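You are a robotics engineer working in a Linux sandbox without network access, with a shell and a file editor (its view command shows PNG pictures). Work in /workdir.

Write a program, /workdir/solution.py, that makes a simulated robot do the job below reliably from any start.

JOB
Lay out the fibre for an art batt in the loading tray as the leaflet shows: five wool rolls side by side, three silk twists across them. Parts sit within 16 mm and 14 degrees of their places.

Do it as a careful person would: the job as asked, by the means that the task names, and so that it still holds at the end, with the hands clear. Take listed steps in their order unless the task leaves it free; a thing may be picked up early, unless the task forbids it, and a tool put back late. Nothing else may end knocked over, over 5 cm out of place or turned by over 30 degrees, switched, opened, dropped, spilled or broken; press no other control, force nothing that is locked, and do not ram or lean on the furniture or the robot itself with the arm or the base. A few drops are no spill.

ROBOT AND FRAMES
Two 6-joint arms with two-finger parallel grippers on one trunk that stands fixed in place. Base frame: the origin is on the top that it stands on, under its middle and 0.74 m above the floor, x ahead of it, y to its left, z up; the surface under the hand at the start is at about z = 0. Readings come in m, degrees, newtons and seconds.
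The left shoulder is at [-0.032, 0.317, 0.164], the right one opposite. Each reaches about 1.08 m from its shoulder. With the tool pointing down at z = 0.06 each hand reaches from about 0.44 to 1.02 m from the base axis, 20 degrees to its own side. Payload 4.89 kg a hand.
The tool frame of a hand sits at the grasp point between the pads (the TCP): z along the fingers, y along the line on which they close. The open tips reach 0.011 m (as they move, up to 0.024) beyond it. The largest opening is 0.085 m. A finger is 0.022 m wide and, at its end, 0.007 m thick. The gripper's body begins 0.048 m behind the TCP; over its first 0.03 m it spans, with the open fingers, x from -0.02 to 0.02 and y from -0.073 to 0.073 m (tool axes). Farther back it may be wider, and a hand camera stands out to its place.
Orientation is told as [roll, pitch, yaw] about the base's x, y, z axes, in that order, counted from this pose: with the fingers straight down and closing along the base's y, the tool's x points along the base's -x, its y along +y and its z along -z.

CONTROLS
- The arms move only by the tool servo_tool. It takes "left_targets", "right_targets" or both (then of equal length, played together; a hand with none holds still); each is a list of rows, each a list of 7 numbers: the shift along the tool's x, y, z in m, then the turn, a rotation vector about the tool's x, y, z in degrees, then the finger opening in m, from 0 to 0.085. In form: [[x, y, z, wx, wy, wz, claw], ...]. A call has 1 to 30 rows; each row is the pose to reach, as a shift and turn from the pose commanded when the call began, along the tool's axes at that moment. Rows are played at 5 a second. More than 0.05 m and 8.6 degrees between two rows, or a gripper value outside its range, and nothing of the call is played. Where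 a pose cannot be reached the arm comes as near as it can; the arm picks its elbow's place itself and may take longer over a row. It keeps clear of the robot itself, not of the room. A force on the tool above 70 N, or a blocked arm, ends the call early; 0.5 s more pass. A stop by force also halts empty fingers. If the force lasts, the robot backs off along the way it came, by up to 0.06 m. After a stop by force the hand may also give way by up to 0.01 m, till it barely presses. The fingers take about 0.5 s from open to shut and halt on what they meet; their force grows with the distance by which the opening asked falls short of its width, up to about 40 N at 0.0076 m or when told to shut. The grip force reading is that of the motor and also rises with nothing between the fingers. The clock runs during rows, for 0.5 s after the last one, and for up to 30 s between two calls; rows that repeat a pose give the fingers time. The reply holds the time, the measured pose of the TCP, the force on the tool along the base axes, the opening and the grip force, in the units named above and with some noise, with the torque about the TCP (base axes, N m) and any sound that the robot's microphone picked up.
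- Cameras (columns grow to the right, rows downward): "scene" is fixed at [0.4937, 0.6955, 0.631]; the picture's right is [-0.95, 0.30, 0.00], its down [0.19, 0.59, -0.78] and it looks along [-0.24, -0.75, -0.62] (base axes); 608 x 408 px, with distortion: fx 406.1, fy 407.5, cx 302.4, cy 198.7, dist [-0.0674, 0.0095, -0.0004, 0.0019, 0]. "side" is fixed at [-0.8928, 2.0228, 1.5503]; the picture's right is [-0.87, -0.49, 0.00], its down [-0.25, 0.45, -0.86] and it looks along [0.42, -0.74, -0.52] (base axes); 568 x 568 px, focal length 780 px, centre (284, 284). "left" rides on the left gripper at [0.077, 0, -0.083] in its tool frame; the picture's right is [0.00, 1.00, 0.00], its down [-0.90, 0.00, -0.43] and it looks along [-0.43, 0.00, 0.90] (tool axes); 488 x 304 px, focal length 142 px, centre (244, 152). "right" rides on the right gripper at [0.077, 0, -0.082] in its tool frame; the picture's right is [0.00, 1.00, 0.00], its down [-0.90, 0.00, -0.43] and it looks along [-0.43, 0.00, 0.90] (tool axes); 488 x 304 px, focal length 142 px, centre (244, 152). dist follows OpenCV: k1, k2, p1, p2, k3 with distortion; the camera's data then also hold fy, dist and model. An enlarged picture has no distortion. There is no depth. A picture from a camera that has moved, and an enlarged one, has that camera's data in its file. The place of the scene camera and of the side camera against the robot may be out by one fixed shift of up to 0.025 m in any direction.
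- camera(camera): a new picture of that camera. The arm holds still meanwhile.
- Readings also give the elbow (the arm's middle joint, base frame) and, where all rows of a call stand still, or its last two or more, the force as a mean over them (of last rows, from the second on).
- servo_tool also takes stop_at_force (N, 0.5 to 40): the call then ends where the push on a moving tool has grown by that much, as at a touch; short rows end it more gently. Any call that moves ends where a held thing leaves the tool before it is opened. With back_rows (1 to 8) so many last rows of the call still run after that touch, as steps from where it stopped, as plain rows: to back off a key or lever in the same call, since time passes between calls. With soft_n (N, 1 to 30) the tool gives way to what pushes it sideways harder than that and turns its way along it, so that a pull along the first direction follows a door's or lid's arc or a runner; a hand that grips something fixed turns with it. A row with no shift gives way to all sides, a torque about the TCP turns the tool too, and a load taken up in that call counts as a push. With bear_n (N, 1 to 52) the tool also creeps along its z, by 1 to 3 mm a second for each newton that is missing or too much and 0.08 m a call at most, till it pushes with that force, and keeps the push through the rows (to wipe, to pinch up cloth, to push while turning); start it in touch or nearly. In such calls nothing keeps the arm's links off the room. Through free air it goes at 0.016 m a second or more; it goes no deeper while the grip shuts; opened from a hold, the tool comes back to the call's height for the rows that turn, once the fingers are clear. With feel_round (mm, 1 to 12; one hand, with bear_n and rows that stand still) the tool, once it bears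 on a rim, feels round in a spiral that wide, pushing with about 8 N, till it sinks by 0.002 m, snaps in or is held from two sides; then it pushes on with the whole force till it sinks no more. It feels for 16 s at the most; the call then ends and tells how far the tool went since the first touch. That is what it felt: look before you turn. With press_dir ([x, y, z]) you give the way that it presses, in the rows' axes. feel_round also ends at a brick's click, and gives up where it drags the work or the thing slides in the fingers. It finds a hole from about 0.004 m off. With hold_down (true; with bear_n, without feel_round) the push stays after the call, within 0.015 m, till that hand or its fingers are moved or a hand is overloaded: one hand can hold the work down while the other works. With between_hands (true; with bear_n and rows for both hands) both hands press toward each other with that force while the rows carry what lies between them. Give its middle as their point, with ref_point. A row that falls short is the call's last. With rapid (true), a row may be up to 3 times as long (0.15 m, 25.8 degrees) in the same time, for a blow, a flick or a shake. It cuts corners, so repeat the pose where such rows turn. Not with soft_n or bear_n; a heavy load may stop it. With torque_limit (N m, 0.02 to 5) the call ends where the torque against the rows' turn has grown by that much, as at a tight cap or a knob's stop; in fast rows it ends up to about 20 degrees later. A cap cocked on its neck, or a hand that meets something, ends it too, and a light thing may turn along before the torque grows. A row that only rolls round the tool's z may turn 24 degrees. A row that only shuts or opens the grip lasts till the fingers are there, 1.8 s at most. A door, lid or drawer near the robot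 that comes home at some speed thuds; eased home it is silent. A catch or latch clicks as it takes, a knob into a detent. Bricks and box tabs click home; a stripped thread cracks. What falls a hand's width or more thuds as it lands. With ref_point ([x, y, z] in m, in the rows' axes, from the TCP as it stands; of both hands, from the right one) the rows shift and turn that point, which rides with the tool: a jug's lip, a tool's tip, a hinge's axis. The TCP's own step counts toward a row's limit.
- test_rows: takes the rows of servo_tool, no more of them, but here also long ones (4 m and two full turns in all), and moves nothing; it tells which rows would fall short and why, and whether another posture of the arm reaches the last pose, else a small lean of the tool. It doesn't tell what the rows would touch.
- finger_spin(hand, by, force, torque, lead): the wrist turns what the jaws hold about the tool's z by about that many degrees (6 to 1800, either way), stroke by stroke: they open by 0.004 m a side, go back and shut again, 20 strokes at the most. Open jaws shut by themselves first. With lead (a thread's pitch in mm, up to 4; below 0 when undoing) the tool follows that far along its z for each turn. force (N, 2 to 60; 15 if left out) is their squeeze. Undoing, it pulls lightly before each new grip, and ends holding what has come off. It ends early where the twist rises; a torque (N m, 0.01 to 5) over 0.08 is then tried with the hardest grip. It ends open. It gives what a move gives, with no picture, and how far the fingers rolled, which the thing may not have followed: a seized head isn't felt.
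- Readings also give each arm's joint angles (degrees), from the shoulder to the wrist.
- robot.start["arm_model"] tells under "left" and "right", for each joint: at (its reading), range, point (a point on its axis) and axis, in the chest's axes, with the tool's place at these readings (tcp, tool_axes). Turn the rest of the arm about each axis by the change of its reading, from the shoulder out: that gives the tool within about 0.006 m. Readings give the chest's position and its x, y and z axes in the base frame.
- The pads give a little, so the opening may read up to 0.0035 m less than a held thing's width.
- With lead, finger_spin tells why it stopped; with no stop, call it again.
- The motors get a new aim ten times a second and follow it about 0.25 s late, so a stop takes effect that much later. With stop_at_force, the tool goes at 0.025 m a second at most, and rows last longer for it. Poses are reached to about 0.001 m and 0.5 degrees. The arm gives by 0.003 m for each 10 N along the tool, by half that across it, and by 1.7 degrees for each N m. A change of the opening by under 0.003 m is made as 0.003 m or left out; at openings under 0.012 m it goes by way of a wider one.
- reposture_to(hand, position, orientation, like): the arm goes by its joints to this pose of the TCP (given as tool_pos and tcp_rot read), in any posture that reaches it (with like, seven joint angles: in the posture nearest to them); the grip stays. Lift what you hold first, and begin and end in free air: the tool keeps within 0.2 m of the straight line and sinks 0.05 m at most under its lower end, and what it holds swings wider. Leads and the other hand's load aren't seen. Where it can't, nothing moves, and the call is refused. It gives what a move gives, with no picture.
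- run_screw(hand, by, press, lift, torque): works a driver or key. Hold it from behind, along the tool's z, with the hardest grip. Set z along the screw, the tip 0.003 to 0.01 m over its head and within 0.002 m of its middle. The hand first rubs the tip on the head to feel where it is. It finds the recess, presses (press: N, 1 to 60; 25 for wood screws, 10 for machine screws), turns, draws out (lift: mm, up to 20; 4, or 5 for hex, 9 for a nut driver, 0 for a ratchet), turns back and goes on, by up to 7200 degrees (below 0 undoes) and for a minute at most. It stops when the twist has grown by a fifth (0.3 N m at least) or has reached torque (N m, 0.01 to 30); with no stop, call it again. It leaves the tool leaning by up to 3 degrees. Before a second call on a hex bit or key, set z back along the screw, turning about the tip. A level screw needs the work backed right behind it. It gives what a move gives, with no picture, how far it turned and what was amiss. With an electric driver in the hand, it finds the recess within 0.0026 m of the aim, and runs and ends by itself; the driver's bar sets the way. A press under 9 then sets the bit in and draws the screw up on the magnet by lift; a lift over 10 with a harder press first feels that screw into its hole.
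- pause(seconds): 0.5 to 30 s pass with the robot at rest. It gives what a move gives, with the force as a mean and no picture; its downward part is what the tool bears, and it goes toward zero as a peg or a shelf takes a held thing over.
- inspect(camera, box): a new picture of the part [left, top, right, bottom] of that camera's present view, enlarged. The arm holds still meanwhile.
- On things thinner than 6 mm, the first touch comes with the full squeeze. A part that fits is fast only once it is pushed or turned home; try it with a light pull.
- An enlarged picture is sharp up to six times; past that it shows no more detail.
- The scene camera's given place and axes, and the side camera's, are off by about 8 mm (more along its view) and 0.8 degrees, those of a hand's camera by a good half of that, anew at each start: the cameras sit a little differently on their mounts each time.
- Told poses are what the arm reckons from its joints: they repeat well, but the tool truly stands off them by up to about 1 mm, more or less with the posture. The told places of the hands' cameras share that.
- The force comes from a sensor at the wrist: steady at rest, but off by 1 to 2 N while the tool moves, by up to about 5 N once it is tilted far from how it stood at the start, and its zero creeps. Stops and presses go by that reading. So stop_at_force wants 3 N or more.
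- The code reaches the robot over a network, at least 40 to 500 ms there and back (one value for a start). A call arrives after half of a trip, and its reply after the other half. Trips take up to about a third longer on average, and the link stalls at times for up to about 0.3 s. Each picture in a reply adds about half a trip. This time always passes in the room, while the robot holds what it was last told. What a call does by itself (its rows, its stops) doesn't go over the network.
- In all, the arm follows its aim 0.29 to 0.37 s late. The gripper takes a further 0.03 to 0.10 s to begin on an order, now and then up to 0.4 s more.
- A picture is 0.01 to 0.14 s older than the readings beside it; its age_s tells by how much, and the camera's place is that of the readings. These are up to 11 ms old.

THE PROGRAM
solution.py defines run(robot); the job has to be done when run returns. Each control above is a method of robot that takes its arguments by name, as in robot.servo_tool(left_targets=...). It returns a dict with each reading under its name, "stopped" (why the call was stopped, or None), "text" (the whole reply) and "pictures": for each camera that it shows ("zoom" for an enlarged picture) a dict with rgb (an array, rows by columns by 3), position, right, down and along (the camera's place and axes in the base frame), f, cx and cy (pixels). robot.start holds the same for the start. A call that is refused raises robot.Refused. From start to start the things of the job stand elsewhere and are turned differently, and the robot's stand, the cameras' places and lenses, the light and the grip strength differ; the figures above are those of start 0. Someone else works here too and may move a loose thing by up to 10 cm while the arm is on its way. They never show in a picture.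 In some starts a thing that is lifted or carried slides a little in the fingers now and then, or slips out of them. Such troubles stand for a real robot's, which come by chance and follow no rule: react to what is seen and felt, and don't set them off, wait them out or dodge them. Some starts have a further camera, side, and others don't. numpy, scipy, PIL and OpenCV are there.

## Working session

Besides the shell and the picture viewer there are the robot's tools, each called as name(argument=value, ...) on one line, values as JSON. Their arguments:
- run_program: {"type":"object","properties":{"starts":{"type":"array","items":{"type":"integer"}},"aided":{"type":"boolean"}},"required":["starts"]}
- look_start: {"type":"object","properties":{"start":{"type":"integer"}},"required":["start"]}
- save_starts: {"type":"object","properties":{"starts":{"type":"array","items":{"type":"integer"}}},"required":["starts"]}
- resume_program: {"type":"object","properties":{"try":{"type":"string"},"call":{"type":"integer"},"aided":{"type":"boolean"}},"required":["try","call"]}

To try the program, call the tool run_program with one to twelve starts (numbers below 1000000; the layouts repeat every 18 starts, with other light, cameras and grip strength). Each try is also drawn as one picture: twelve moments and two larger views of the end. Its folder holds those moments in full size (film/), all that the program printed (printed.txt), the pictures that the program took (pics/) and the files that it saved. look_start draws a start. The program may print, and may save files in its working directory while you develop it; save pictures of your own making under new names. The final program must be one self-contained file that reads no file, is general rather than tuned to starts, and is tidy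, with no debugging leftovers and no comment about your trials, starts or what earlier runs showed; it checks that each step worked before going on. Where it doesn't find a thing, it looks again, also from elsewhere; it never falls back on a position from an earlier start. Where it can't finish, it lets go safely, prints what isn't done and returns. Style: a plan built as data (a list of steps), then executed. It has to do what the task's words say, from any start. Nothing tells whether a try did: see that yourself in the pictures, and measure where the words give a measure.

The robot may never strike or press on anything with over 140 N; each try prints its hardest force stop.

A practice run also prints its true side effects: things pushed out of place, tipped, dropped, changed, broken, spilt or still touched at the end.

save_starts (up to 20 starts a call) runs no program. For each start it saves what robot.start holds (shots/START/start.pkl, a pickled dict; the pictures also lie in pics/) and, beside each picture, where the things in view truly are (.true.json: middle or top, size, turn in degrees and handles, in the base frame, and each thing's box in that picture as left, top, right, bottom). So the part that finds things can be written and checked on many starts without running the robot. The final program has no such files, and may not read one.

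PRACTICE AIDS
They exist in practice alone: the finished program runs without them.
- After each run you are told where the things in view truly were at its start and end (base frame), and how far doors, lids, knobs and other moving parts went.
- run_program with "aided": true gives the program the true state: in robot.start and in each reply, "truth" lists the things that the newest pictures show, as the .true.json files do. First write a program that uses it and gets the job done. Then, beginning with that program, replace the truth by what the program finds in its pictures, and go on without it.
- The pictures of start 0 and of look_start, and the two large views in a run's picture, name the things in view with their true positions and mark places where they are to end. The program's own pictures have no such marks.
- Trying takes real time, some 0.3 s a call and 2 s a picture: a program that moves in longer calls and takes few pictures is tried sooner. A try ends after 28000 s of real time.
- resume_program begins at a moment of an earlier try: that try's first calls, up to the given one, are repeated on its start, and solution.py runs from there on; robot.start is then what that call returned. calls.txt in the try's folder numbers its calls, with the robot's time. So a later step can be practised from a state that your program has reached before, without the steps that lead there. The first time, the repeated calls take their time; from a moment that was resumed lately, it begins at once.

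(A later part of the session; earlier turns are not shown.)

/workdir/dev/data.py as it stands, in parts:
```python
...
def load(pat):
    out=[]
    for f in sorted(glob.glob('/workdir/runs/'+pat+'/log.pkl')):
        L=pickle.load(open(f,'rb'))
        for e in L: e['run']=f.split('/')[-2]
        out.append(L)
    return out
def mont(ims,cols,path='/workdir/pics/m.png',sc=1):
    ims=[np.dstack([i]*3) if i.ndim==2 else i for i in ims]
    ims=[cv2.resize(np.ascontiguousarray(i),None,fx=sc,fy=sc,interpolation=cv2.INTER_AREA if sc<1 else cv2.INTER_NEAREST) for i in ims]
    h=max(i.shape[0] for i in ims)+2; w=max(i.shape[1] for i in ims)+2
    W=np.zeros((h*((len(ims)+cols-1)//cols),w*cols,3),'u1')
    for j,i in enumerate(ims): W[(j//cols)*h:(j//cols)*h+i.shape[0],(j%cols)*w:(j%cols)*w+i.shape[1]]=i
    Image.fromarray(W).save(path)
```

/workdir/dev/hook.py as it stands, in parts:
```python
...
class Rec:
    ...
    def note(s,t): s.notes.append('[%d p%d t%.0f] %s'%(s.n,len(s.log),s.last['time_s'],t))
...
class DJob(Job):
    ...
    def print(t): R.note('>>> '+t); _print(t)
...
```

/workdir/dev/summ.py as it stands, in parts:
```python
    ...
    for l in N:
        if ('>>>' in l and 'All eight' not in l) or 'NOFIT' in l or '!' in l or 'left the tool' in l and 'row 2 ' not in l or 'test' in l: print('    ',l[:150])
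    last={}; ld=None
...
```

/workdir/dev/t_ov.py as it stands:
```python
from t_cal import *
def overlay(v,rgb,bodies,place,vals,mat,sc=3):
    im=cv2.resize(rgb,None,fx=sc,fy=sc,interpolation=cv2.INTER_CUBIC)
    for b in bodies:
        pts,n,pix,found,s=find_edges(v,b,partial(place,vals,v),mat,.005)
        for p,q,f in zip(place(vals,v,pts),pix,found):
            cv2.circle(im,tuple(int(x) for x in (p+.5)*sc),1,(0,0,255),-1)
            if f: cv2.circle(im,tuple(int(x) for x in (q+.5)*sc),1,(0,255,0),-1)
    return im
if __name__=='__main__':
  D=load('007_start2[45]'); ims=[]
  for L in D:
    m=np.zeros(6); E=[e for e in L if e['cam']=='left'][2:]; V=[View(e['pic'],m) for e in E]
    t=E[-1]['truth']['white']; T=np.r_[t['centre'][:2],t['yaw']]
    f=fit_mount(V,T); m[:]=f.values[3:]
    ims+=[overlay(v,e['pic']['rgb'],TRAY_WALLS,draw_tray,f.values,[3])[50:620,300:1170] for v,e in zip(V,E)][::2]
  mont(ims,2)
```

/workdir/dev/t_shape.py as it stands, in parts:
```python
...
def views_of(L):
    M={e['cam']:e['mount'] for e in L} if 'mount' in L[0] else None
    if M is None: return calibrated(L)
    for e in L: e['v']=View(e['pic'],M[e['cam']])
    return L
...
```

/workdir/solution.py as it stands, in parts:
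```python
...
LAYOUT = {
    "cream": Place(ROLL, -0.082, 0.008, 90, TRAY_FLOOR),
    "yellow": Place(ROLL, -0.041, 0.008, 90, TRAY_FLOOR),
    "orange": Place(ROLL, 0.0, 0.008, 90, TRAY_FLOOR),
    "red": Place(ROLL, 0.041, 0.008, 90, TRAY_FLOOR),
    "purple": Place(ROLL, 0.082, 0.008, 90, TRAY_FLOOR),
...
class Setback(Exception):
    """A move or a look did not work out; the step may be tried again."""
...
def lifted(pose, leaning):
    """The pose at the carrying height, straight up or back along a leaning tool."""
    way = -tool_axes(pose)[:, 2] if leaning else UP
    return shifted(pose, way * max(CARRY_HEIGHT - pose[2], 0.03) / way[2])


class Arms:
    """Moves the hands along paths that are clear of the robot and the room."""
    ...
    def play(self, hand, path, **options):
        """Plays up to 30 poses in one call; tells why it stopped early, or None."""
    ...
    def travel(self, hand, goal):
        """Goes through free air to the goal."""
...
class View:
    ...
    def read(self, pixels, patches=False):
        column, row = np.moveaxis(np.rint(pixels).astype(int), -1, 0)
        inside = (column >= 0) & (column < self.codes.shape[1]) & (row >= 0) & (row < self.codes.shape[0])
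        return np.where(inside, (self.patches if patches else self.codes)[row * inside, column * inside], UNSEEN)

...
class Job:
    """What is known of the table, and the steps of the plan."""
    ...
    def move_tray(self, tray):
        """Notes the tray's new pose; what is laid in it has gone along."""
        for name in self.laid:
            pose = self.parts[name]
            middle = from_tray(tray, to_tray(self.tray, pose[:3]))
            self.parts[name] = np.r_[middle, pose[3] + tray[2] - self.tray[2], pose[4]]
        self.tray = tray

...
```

View /workdir/pics/m.png

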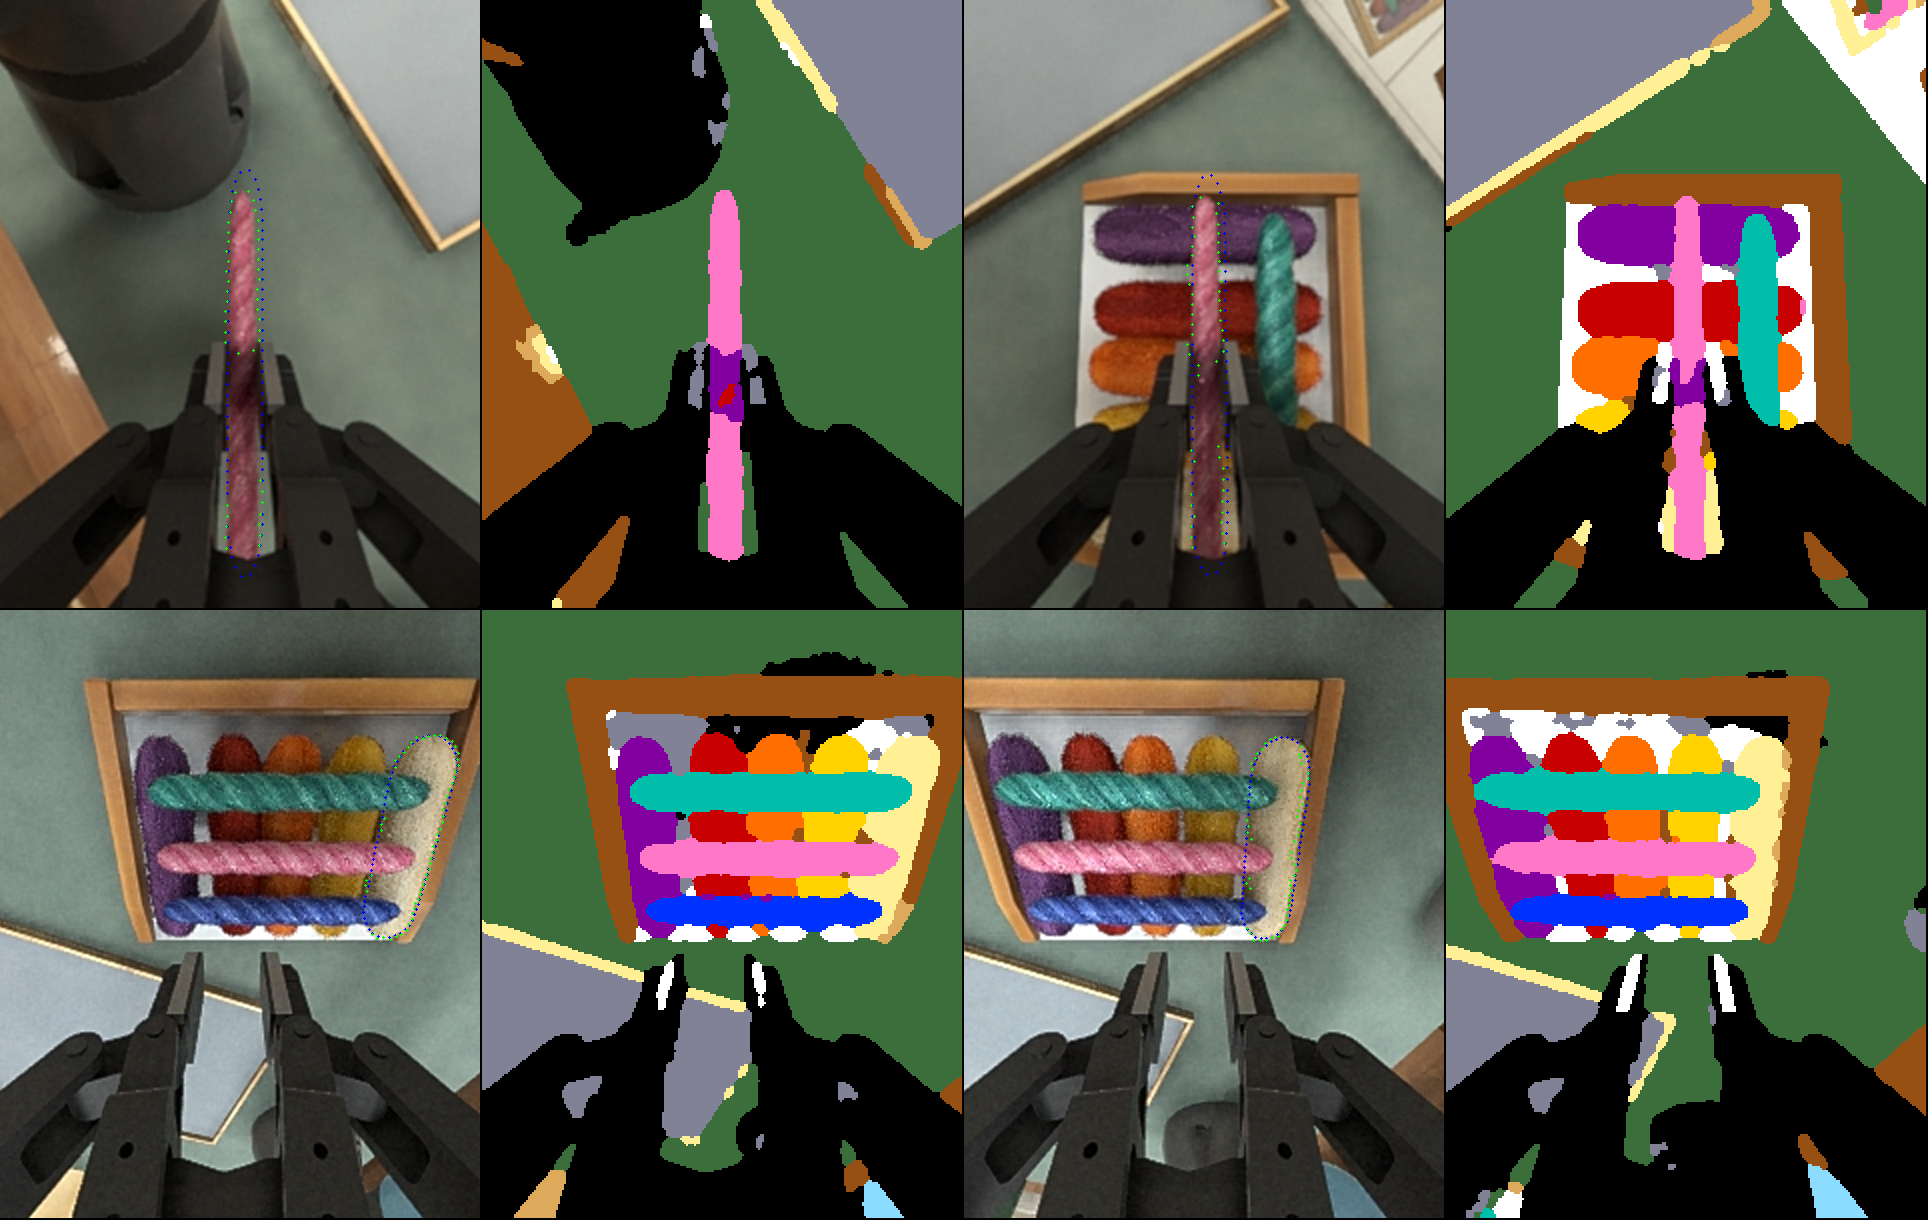

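```bash
cd /workdir && cat > dev/faults.py <<'E'
_rng=None; _F={}
_follow=Arms.follow
def _fol(s,hand,path):
    L=s.load[hand]
    if L and _F.get('drop',{}).get(L.name) and len(path)>2:
        fr=_F['drop'][L.name].pop(); k=max(1,int(round(len(path)*fr)))
        _follow(s,hand,path[:k]); keep=s.opening[hand]
        s.robot.note('FAULT drop %s at %s'%(L.name,s.aim[hand].round(3)))
        s.opening[hand]=0.05; s.play(hand,[s.aim[hand]]*2); s.opening[hand]=keep; s.play(hand,[s.aim[hand]]*2)
        raise Setback('fault')
    return _follow(s,hand,path)
Arms.follow=_fol
_desc2=Arms.descend
def _d2(s,hand,goal):
    L=s.load[hand]
    if L and L.name in _F.get('miss',{}):
        m=_F['miss'].pop(L.name); goal=goal+m; s.robot.note('FAULT miss %s %s'%(L.name,m)); s.travel(hand,lifted(goal,False))
    return _desc2(s,hand,goal)
Arms.descend=_d2
_pick=Job.pick
def _pk2(s,name,goal):
    global _rng
    if name in _F.get('part',{}):
        m=_F['part'].pop(name); s.parts[name]=s.parts[name]+m; s.robot.note('FAULT part %s %s'%(name,m))
    _pick(s,name,goal)
    if name in _F.get('tray',{}):
        m=_F['tray'].pop(name); s.move_tray(s.tray+m); s.robot.note('FAULT tray %s'%m)
Job.pick=_pk2
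_run3=run
def run(robot):
    g=np.random.default_rng(int(abs(robot.start['pictures']['left']['rgb'].astype(int).sum()))); N=list(LAYOUT)
    def vec(r): a=g.uniform(0,6.283); return r*np.array([np.cos(a),np.sin(a)])
    _F['drop']={n:[g.uniform(.15,1.05)] for n in g.choice(N,NDROP,replace=False)}
    _F['miss']={n:np.r_[vec(g.uniform(.01,.04)),0,g.uniform(-30,30),0,0] for n in g.choice(N,NMISS,replace=False)}
    _F['part']={n:np.r_[vec(.1),0,g.uniform(-40,40),0] for n in g.choice(N,1,replace=False)}
    _F['tray']={n:np.r_[vec(g.uniform(.05,.1)),g.uniform(-25,25)] for n in g.choice(N,1,replace=False)}
    _run3(robot)
NDROP,NMISS=2,1
E
sed -i "s/if ('>>>' in l and/if 'FAULT' in l or ('>>>' in l and/" dev/summ.py
cat src/*.py dev/hook.py dev/faults.py > solution.py && python -c "import ast;ast.parse(open('solution.py').read())"; cat src/*.py | awk 'length>120'
```

```text
(no output)
```

run_program(starts=[42,43,47,54,55,56], aided=true)

```text
start 42: the program ran to its end; ended at 472 s after 399 calls; force stops 0; side effects: none; picture: runs/014_start42/film.png
truly, at the start (base frame, m): white loading tray middle [0.299, -0.057, 0.017], turned -171.0 degrees; cream wool roll middle [0.382, 0.23, 0.019], turned -6.0 degrees; yellow wool roll middle [0.382, -0.245, 0.019], turned -3.0 degrees; orange wool roll middle [0.382, 0.38, 0.019], turned 0.0 degrees; red wool roll middle [0.397, -0.373, 0.019], turned 14.0 degrees; purple wool roll middle [0.264, 0.342, 0.019], turned 87.0 degrees; teal silk twist middle [0.252, -0.315, 0.014], turned -88.0 degrees; pink silk twist middle [0.033, 0.215, 0.008], turned -126.0 degrees; blue silk twist middle [0.037, -0.227, 0.008], turned 80.0 degrees; art batt leaflet middle [0.59, -0.005, 0.133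], turned -90.0 degrees; second fibre tray middle [0.307, -0.315, 0.007], turned -90.0 degrees
truly, at the end (base frame, m): white loading tray middle [0.297, -0.058, 0.017], turned -171.0 degrees; cream wool roll middle [0.381, -0.053, 0.027], turned -81.0 degrees; yellow wool roll middle [0.341, -0.059, 0.027], turned -81.0 degrees; orange wool roll middle [0.3, -0.066, 0.027], turned -82.0 degrees; red wool roll middle [0.262, -0.074, 0.027], turned 98.0 degrees; purple wool roll middle [0.218, -0.078, 0.027], turned 99.0 degrees; teal silk twist middle [0.294, -0.025, 0.048], turned -171.0 degrees; pink silk twist middle [0.294, -0.066, 0.048], turned -170.0 degrees; blue silk twist middle [0.306, -0.104, 0.048], turned 9.0 degrees
lay: fault
lay: a finger found no room beside the red part
lay: fault
All eight parts lie in their places.

start 43: the program ran to its end; ended at 491 s after 417 calls; force stops 0; side effects: none; picture: runs/014_start43/film.png
truly, at the start (base frame, m): white loading tray middle [0.281, -0.038, 0.017], turned -15.0 degrees; cream wool roll middle [0.381, 0.177, 0.019], turned 172.0 degrees; yellow wool roll middle [0.403, -0.27, 0.019], turned 173.0 degrees; orange wool roll middle [0.432, 0.33, 0.019], turned 0.0 degrees; red wool roll middle [0.401, -0.412, 0.019], turned 112.0 degrees; purple wool roll middle [0.327, 0.255, 0.019], turned 6.0 degrees; teal silk twist middle [0.298, -0.364, 0.014], turned -90.0 degrees; pink silk twist middle [0.103, 0.184, 0.008], turned 105.0 degrees; blue silk twist middle [0.214, -0.384, 0.014], turned 74.0 degrees; art batt leaflet middle [0.642, -0.074, 0.133], turned -90.0 degrees; second fibre tray middle [0.353, -0.366, 0.007], turned -92.0 degrees
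truly, at the end (base frame, m): white loading tray middle [0.28, -0.038, 0.017], turned -15.0 degrees; cream wool roll middle [0.202, -0.008, 0.027], turned -105.0 degrees; yellow wool roll middle [0.241, -0.019, 0.027], turned -104.0 degrees; orange wool roll middle [0.279, -0.03, 0.027], turned 75.0 degrees; red wool roll middle [0.318, -0.04, 0.027], turned 76.0 degrees; purple wool roll middle [0.361, -0.052, 0.027], turned 74.0 degrees; teal silk twist middle [0.27, -0.068, 0.048], turned -14.0 degrees; pink silk twist middle [0.283, -0.029, 0.048], turned -14.0 degrees; blue silk twist middle [0.293, 0.008, 0.048], turned -14.0 degrees
lay: fault
lay: fault
All eight parts lie in their places.

start 47: the program ran to its end; ended at 462 s after 381 calls; force stops 0; side effects: none; picture: runs/014_start47/film.png
truly, at the start (base frame, m): white loading tray middle [0.333, 0.105, 0.017], turned 148.0 degrees; cream wool roll middle [0.416, 0.373, 0.019], turned -10.0 degrees; yellow wool roll middle [0.395, -0.192, 0.019], turned 172.0 degrees; orange wool roll middle [0.425, 0.523, 0.019], turned -4.0 degrees; red wool roll middle [0.401, -0.305, 0.019], turned -123.0 degrees; purple wool roll middle [0.316, 0.455, 0.019], turned 2.0 degrees; teal silk twist middle [0.279, -0.258, 0.014], turned -88.0 degrees; pink silk twist middle [0.211, 0.461, 0.014], turned -95.0 degrees; blue silk twist middle [0.214, -0.248, 0.014], turned -94.0 degrees; second fibre tray middle [0.334, -0.258, 0.007], turned -90.0 degrees; art batt leaflet middle [0.64, 0.074, 0.133], turned -90.0 degrees
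truly, at the end (base frame, m): white loading tray middle [0.333, 0.105, 0.017], turned 148.0 degrees; cream wool roll middle [0.405, 0.052, 0.027], turned -122.0 degrees; yellow wool roll middle [0.362, 0.077, 0.027], turned 58.0 degrees; orange wool roll middle [0.333, 0.097, 0.027], turned -123.0 degrees; red wool roll middle [0.297, 0.119, 0.027], turned -125.0 degrees; purple wool roll middle [0.26, 0.143, 0.027], turned 58.0 degrees; teal silk twist middle [0.351, 0.132, 0.048], turned 147.0 degrees; pink silk twist middle [0.327, 0.101, 0.048], turned -32.0 degrees; blue silk twist middle [0.31, 0.064, 0.048], turned 147.0 degrees
lay: fault
lay: fault
lay: the right arm cannot follow its path
lay: the right arm cannot follow its path
All eight parts lie in their places.

start 54: the program ran to its end; ended at 545 s after 532 calls; force stops 0; side effects: none; picture: runs/014_start54/film.png
truly, at the start (base frame, m): white loading tray middle [0.329, -0.086, 0.017], turned -4.0 degrees; cream wool roll middle [0.432, 0.18, 0.019], turned -6.0 degrees; yellow wool roll middle [0.432, -0.303, 0.019], turned 96.0 degrees; orange wool roll middle [0.425, 0.35, 0.019], turned 13.0 degrees; red wool roll middle [0.378, -0.441, 0.019], turned -7.0 degrees; purple wool roll middle [0.327, 0.255, 0.019], turned 6.0 degrees; teal silk twist middle [0.274, -0.394, 0.014], turned -89.0 degrees; pink silk twist middle [0.047, 0.198, 0.008], turned 103.0 degrees; blue silk twist middle [0.232, -0.348, 0.014], turned -93.0 degrees; second fibre tray middle [0.352, -0.356, 0.007], turned -89.0 degrees; art batt leaflet middle [0.648, -0.167, 0.133], turned -90.0 degrees; first fibre tray middle [0.357, 0.255, 0.007], turned -90.0 degrees
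truly, at the end (base frame, m): white loading tray middle [0.328, -0.086, 0.017], turned -4.0 degrees; cream wool roll middle [0.242, -0.073, 0.027], turned 87.0 degrees; yellow wool roll middle [0.286, -0.075, 0.027], turned 86.0 degrees; orange wool roll middle [0.325, -0.08, 0.027], turned 89.0 degrees; red wool roll middle [0.38, -0.04, 0.031], turned 104.0 degrees; purple wool roll middle [0.327, 0.255, 0.019], turned 6.0 degrees; teal silk twist middle [0.274, -0.394, 0.014], turned -89.0 degrees; pink silk twist middle [0.047, 0.198, 0.008], turned 103.0 degrees; blue silk twist middle [0.232, -0.348, 0.014], turned -93.0 degrees
lay: fault
lay: the fingers missed the red part
lay: the fingers missed the red part
lay: the fingers missed the red part
lay: the fingers missed the red part
lay: the fingers missed the red part
lay: the fingers missed the red part
lay: the fingers missed the red part
lay: the fingers missed the red part
lay: the fingers missed the red part
lay: the fingers missed the red part
Stopped at 'lay red'. Not in place: red, purple, teal, pink, blue.

start 55: the program ran to its end; ended at 526 s after 436 calls; force stops 0; side effects: none; picture: runs/014_start55/film.png
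truly, at the start (base frame, m): white loading tray middle [0.326, -0.055, 0.017], turned 157.0 degrees; cream wool roll middle [0.439, 0.224, 0.019], turned 85.0 degrees; yellow wool roll middle [0.432, -0.295, 0.019], turned -3.0 degrees; orange wool roll middle [0.432, 0.33, 0.019], turned 0.0 degrees; red wool roll middle [0.435, -0.433, 0.02], turned -55.0 degrees; purple wool roll middle [0.327, 0.255, 0.019], turned 6.0 degrees; teal silk twist middle [0.302, -0.365, 0.014], turned -88.0 degrees; pink silk twist middle [0.088, 0.217, 0.008], turned 85.0 degrees; blue silk twist middle [0.175, -0.345, 0.008], turned 92.0 degrees; art batt leaflet middle [0.64, -0.055, 0.133], turned -90.0 degrees; second fibre tray middle [0.357, -0.365, 0.007], turned -90.0 degrees
truly, at the end (base frame, m): white loading tray middle [0.326, -0.055, 0.017], turned 157.0 degrees; cream wool roll middle [0.4, -0.096, 0.027], turned 66.0 degrees; yellow wool roll middle [0.365, -0.081, 0.027], turned 66.0 degrees; orange wool roll middle [0.329, -0.065, 0.027], turned 67.0 degrees; red wool roll middle [0.291, -0.044, 0.027], turned -114.0 degrees; purple wool roll middle [0.248, -0.03, 0.027], turned 67.0 degrees; teal silk twist middle [0.34, -0.025, 0.048], turned -24.0 degrees; pink silk twist middle [0.324, -0.06, 0.048], turned 154.0 degrees; blue silk twist middle [0.305, -0.099, 0.05], turned 156.0 degrees
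lay: fault
lay: fault
lay: a finger found no room beside the blue part
lay: a finger found no room beside the blue part
All eight parts lie in their places.

start 56: the program ran to its end; ended at 404 s after 417 calls; force stops 0; side effects: none; picture: runs/014_start56/film.png
truly, at the start (base frame, m): white loading tray middle [0.316, 0.042, 0.017], turned 32.0 degrees; cream wool roll middle [0.412, 0.317, 0.019], turned -10.0 degrees; yellow wool roll middle [0.39, -0.206, 0.019], turned -5.0 degrees; orange wool roll middle [0.423, 0.467, 0.019], turned -4.0 degrees; red wool roll middle [0.401, -0.299, 0.019], turned 1.0 degrees; purple wool roll middle [0.313, 0.399, 0.019], turned 2.0 degrees; teal silk twist middle [0.258, -0.273, 0.014], turned -90.0 degrees; pink silk twist middle [0.208, 0.407, 0.014], turned -95.0 degrees; blue silk twist middle [0.192, -0.245, 0.014], turned -86.0 degrees; second fibre tray middle [0.313, -0.274, 0.007], turned -92.0 degrees; first fibre tray middle [0.343, 0.397, 0.007], turned -94.0 degrees
truly, at the end (base frame, m): white loading tray middle [0.316, 0.043, 0.017], turned 32.0 degrees; cream wool roll middle [0.238, 0.001, 0.027], turned -57.0 degrees; yellow wool roll middle [0.271, 0.024, 0.027], turned -58.0 degrees; orange wool roll middle [0.31, 0.049, 0.027], turned -59.0 degrees; red wool roll middle [0.34, 0.066, 0.027], turned -59.0 degrees; purple wool roll middle [0.38, 0.094, 0.027], turned -58.0 degrees; teal silk twist middle [0.335, 0.016, 0.048], turned -148.0 degrees; pink silk twist middle [0.312, 0.049, 0.048], turned -149.0 degrees; blue silk twist middle [0.294, 0.084, 0.048], turned -148.0 degrees
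lay: fault
lay: fault
All eight parts lie in their places.
```

```bash
cd /workdir/dev && python summ.py '014_*' | grep -v MOVED | cut -c1-170; grep -n "red" ../runs/014_start54/notes.txt | cut -c1-170 | head -16; cat > t_x.py <<'E'
from t_shape import *
L=load('014_start54')[0]; views_of(L); ims=[]
I=[i for i,e in enumerate(L) if e['tag']=='approach' and e['truth']['red']['centre'][1]>-.2][:8]
for i in I[:2]+I[-2:]:
    e=L[i]; print(i,e['truth']['red'],e['read'][e['cam']+'_width']); ims+=[cv2.resize(e['pic']['rgb'],None,fx=2,fy=2)[:500,250:730]]
mont(ims,4)
E
python t_x.py
```

```text
014_start42 pick short [ 0  4  8  8 24  0 -1  0  0  0] put [ 0  0  0  0 14  8  8  0  0] cost [-1, -1, -1, -1, -1, 13, 2, 2, 2, 1, 2] lean [-13, 30, 20, 30]
     [42 p12 t58] FAULT part cream [-0.06130659 -0.07900317  0.         36.47746101  0.        ]
     [64 p16 t88] FAULT tray [-0.05402614  0.05928183 10.13511195]
     [67 p17 t91] FAULT drop cream at [  0.346   0.097   0.102 -47.352   0.077   0.928]
     [69 p17 t94] >>> lay: fault
     [195 p43 t233] FAULT miss red [ 1.12503623e-02  2.27726400e-02  0.00000000e+00 -1.19969650e+01
     [217 p47 t255]   check cr(-3 1 0|-1) ye(-3 1 0|1) or(0 2 0|-3) re!(-8 -23 8|-6)
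     [231 p49 t270] >>> lay: a finger found no room beside the red part
     [238 p51 t275]   check cr(-3 0 0|-0) ye(-3 0 -0|1) or(1 1 0|-2) re!(9 -16 0|-21)
     [351 p72 t413] FAULT drop pink at [ 2.86000e-01 -6.80000e-02  1.02000e-01 -1.70531e+02 -5.60000e-02
     [353 p72 t416] >>> lay: fault
      cr(-3 2 0|-1) ye(-3 1 -0|0) or(-4 2 -0|-3) re(-5 2 -0|-1) pu(-1 -2 0|1) te(-2 -1 -0|0) pi(4 0 0|1) bl(-2 -0 -0|0)
014_start43 pick short [0 1 0 0 6 6 8 1 0 0] put [21  5  8  0  0  0  0  0  0  1] cost [-1, 0, -1, -1, -1, -1, -1, 2, 0, -1, 5] lean [-9, 20, -10, 30]
     [60 p16 t79] FAULT miss cream [-3.06718536e-02 -1.94711102e-03  0.00000000e+00  1.03601408e+01
     [82 p20 t101]   check cr!(-25 -9 26|9)
     [128 p28 t153] FAULT tray [ 8.41961166e-03  8.38633907e-02 -2.20177292e+01]
     [166 p36 t194] FAULT drop orange at [ 0.34   0.108  0.102 46.097  0.048  0.643]
     [168 p36 t197] >>> lay: fault
     [210 p46 t238] FAULT part red [ 0.05986329 -0.08010235  0.         20.47393187  0.        ]
     [333 p69 t388] FAULT drop pink at [ 2.720e-01 -1.700e-02  1.020e-01 -8.287e+00 -5.000e-03 -8.726e+00]
     [335 p69 t392] >>> lay: fault
     [341 p71 t397]   check cr(-2 1 0|0) ye(-2 0 -0|0) or(-4 0 -0|0) re(-4 1 -0|1) pu(-0 -0 -0|-1) te(-2 0 0|0) pi!(-10 10 -0|6)
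      cr(-3 0 -0|1) ye(-3 -1 -0|1) or(-5 -0 0|1) re(-6 1 -0|2) pu(-1 -0 -0|-2) te(-2 0 -0|0) pi(-0 2 -0|1) bl(1 -0 -0|1)
014_start47 pick short [0 4 1 1 0 0 0 0 0] put [0 0 0 0 4 7 0 1 0] cost [-1, -1, -1, 0, -1, -1, 0, 2, 10, 3] lean [10, -20, 40]
     [59 p15 t78] FAULT drop cream at [ 4.09000e-01  2.14000e-01  1.02000e-01  1.14084e+02 -4.60000e-02
     [61 p15 t81] >>> lay: fault
     [119 p27 t148] FAULT miss yellow [-0.01689034 -0.01724897  0.         15.35217959  0.          0.        ]
     [139 p31 t170]   check cr(-6 -1 -0|1) ye!(5 23 -0|16)
     [171 p37 t209] FAULT part orange [ 9.91966712e-02 -1.26499176e-02  0.00000000e+00  1.54298159e+01
     [196 p42 t243] FAULT drop orange at [ 0.331  0.099  0.102 57.584 -0.06   3.26 ]
     [198 p42 t246] >>> lay: fault
     [301 p62 t367] test right hand would fall short: row 26 (row 26: the arm would meet the robot's body; short by 0.005 m and 1.0 degrees; no clear postu
     [301 p62 t367] >>> lay: the right arm cannot follow its path
     [302 p62 t367] test right hand would fall short: row 23 (row 23: the arm would meet the robot's body; short by 0.004 m and 0.0 degrees; no clear postu
     [302 p62 t367] >>> lay: the right arm cannot follow its path
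     [354 p72 t430] FAULT tray [-1.74904736e-02  9.25396363e-02  2.49829735e+01]
      cr(-7 -2 0|0) ye(0 -0 0|1) or(-4 -1 0|-2) re(-4 1 -0|-2) pu(1 -1 -0|-0) te(-1 -0 -0|-0) pi(4 -1 -0|1) bl(-3 -1 -0|-0)
014_start54 pick short [ 0  1  3  8 26  0  0  0  0  0] put [4 0 0 0 0 1 0 0 1] cost [-1, -1, -1, -1, -1, 1, 2, 3, 4, 8, 9, 10, 9, 13, 13] lean [9, -3, -10, -10, -10, -10,
     [74 p18 t86] FAULT part yellow [ 0.05912648 -0.08064775  0.         28.76344394  0.        ]
     [99 p23 t111] FAULT drop yellow at [ 3.2000e-01 -1.2600e-01  1.0200e-01  8.8905e+01  2.0000e-02  5.2100e-01]
     [101 p23 t114] >>> lay: fault
     [107 p25 t116]   check cr(-1 -1 0|1) ye!(37 -48 8|3)
     [187 p39 t194] FAULT tray [0.06996957 0.05740335 4.03055306]
     [194 p42 t200] FAULT miss red [-2.62532463e-02  2.65881535e-02  0.00000000e+00  2.72705137e+01
     [216 p46 t219]   check cr(-5 -0 -0|1) ye(-2 0 0|-0) or(-3 -2 0|2) re!(4 38 0|16)
     [230 p48 t236] >>> lay: the fingers missed the red part
     [237 p50 t240]   check cr(-5 -0 -0|1) ye(-2 1 0|-0) or(-3 -2 -0|2) re!(4 45 0|17)
     [253 p52 t259] >>> lay: the fingers missed the red part
     [260 p54 t263]   check cr(-5 -0 0|-0) ye(-2 0 0|1) or(-3 -2 0|2) re!(5 39 0|17)
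     [276 p56 t282] >>> lay: the fingers missed the red part
     [315 p68 t322]   check cr(-5 -1 -0|-0) ye(-2 -0 0|1) or(-4 -2 0|2) re!(5 39 0|17)
     [329 p70 t338] >>> lay: the fingers missed the red part
     [336 p72 t342]   check cr(-4 -0 0|1) ye(-3 0 0|-0) or(-3 -2 -0|2) re!(5 45 0|18)
     [352 p74 t361] >>> lay: the fingers missed the red part
     [359 p76 t365]   check cr(-5 -1 -0|1) ye(-3 -0 0|0) or(-4 -3 -0|2) re!(7 39 0|17)
     [375 p78 t383] >>> lay: the fingers missed the red part
     [414 p90 t423]   check cr(-5 -1 -0|0) ye(-3 0 0|0) or(-4 -2 -0|3) re!(8 40 0|17)
     [430 p92 t441] >>> lay: the fingers missed the red part
     [437 p94 t445]   check cr(-5 -0 -0|0) ye(-2 2 0|0) or(-4 -2 -0|2) re!(8 46 0|18)
     [453 p96 t464] >>> lay: the fingers missed the red part
     [460 p98 t468]   check cr(-5 -1 -0|0) ye(-2 0 0|0) or(-4 -2 0|2) re!(10 40 0|17)
     [476 p100 t486] >>> lay: the fingers missed the red part
     [515 p112 t526]   check cr(-4 -1 -0|-0) ye(-2 0 0|1) or(-4 -2 0|2) re!(10 41 0|17)
     [529 p114 t540] >>> lay: the fingers missed the red part
     [532 p114 t544] >>> Stopped at 'lay red'. Not in place: red, purple, teal, pink, blue.
      cr(-4 -1 -0|-0) ye(-2 0 0|1) or(-4 -2 0|2) re!(10 41 0|17)
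014_start55 pick short [0 0 0 7 3 7 0 1 9 1 0] put [5 8 0 0 0 0 0 3 8 1 0] cost [-1, -1, -1, -1, -1, -1, 2, 0, 1, 17, 10, 18, 4] lean [30, 20, 40, 30, 40]
     [120 p26 t153] FAULT tray [-0.03548761  0.03793222 13.55622765]
     [123 p27 t156] FAULT drop orange at [3.6600e-01 1.6600e-01 1.0200e-01 3.7005e+01 2.5000e-02 4.9800e-01]
     [125 p27 t159] >>> lay: fault
     [231 p49 t280] FAULT part teal [ -0.08247169  -0.05655457   0.         -18.24840213   0.        ]
     [256 p54 t309] FAULT drop teal at [ 3.14000e-01 -1.72000e-01  1.02000e-01  1.27306e+02  5.80000e-02
     [258 p54 t312] >>> lay: fault
     [264 p56 t317]   check cr(-3 0 0|-1) ye(-5 0 0|-1) or(-7 1 0|-0) re(-4 -0 -0|1) pu(0 -1 -0|0) te!(-48 152 -28|-29)
     [342 p70 t416] >>> lay: a finger found no room beside the blue part
     [355 p72 t429] >>> lay: a finger found no room beside the blue part
     [374 p76 t451] FAULT miss blue [1.65313696e-02 6.93013346e-03 0.00000000e+00 1.23368431e+01
     [398 p80 t483]   check cr(-2 -0 -0|-1) ye(-5 -1 0|-1) or(-7 -1 0|0) re(-4 -5 -0|-1) pu(0 -0 0|-0) te(-0 -1 -0|-1) pi(0 -3 -0|-3) bl!(-10 -12 0|2)
      cr(-3 -1 0|-1) ye(-5 -1 0|-1) or(-6 -0 0|-0) re(-5 -3 -0|-1) pu(0 -0 -0|-0) te(-1 -1 -0|-1) pi(0 -3 -0|-3) bl(1 1 0|-0)
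014_start56 pick short [0 0 0 0 6 6 6 0 0 0] put [ 4  8  2  0  0  0  1 -1  0  0] cost [-1, -1, 5, -1, -1, -1, 0, 0, 0, 11, 2] lean [10, 10, 40, 30]
     [42 p12 t50] FAULT part cream [-0.09174385  0.03978775  0.         13.38409282  0.        ]
     [100 p24 t106] FAULT miss yellow [ 0.01153664 -0.01429027  0.         -6.32723369  0.          0.        ]
     [122 p28 t126]   check cr(-0 -2 0|-1) ye!(2 -17 6|-6)
     [177 p39 t176] FAULT drop orange at [ 3.34000e-01  1.39000e-01  1.02000e-01  1.33344e+02 -1.00000e-02
     [179 p39 t179] >>> lay: fault
     [185 p41 t181]   check cr(-7 -2 0|1) ye(0 -0 0|-2) or!(68 63 -0|10)
     [298 p62 t289] FAULT drop teal at [ 2.9000e-01 -1.5300e-01  1.0200e-01  6.7092e+01  6.6000e-02  1.0983e+01]
     [300 p62 t291] >>> lay: fault
     [358 p74 t346] FAULT tray [-0.03545658  0.05694612 -3.77614502]
      cr(-7 -1 0|1) ye(-7 1 -0|-1) or(-2 0 0|-2) re(-8 -0 0|-0) pu(-0 0 0|-0) te(2 0 -0|-0) pi(-0 1 -0|-1) bl(3 0 -0|-0)
30:[179 p39 t184] grasp red right at [ 0.378 -0.442  0.019] c-1.2 yaw-187 roll0 pitch-0 off0 gaps[43 43] err(0.5 -1.2 -0.0|0.4 sl0.0/0)
33:[188 p40 t194]   held red w0.0338 [-0.   1.4 19.7  0.1  2.5]  err(-0.2 -0.3 0.2|0.3 sl2.9/1)
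34:[191 p41 t198]   held red w0.0338 [ 1.1  0.2 19.9 -0.3  1.3]  err(1.4 -0.2 0.4|-0.2 sl-1.3/3)
35:[194 p42 t200]   held red w0.0338 [ 1.2  0.3 20.1 -0.2  1.8]  err(0.9 -0.1 0.1|-0.0 sl0.4/2)
36:[194 p42 t200] FAULT miss red [-2.62532463e-02  2.65881535e-02  0.00000000e+00  2.72705137e+01
41:[222 p48 t226] grasp red right at [ 0.373 -0.038  0.035] c1.4 yaw-76 roll0 pitch-3 off0 gaps[43 12] err(4.2 -0.6 4.3|1.0 sl-2.6/90)
43:[230 p48 t236] >>> lay: the fingers missed the red part
45:[245 p52 t249] grasp red left at [ 0.375 -0.043  0.027] c1.9 yaw104 roll0 pitch-0 off-30 gaps[20 32] err(-1.3 0.2 -4.0|0.7 sl0.0/90)
47:[253 p52 t259] >>> lay: the fingers missed the red part
49:[268 p56 t272] grasp red right at [ 0.374 -0.043  0.027] c3.1 yaw104 roll0 pitch-0 off-15 gaps[17 39] err(-0.7 1.0 -4.0|0.6 sl0.0/90)
51:[276 p56 t282] >>> lay: the fingers missed the red part
53:[321 p70 t329] grasp red left at [ 0.374 -0.039  0.027] c4.4 yaw-76 roll0 pitch-0 off15 gaps[39 14] err(3.1 0.2 -4.0|-0.1 sl-0.0/90)
55:[329 p70 t338] >>> lay: the fingers missed the red part
57:[344 p74 t351] grasp red right at [ 0.376 -0.042  0.027] c7.5 yaw104 roll0 pitch-10 off-15 gaps[19 37] err(-0.8 1.3 -4.0|0.3 sl0.0/90)
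59:[352 p74 t361] >>> lay: the fingers missed the red part
61:[367 p78 t373] grasp red left at [ 0.376 -0.039  0.027] c8.8 yaw-76 roll0 pitch-10 off0 gaps[40 13] err(1.9 0.7 -4.0|0.3 sl-0.0/90)
46 {'name': 'red wool roll', 'centre': [0.373, -0.042, 0.031], 'size': [0.139, 0.034, 0.026], 'yaw': 103.0, 'tilt': 90, 'foot_top_z': [0.014, 0.048]} 0.0532
47 {'name': 'red wool roll', 'centre': [0.373, -0.042, 0.031], 'size': [0.139, 0.034, 0.026], 'yaw': 103.0, 'tilt': 90, 'foot_top_z': [0.014, 0.048]} 0.0532
68 {'name': 'red wool roll', 'centre': [0.375, -0.042, 0.031], 'size': [0.139, 0.034, 0.026], 'yaw': 104.0, 'tilt': 90, 'foot_top_z': [0.014, 0.048]} 0.0483
69 {'name': 'red wool roll', 'centre': [0.375, -0.042, 0.031], 'size': [0.139, 0.034, 0.026], 'yaw': 104.0, 'tilt': 90, 'foot_top_z': [0.014, 0.048]} 0.0483
```

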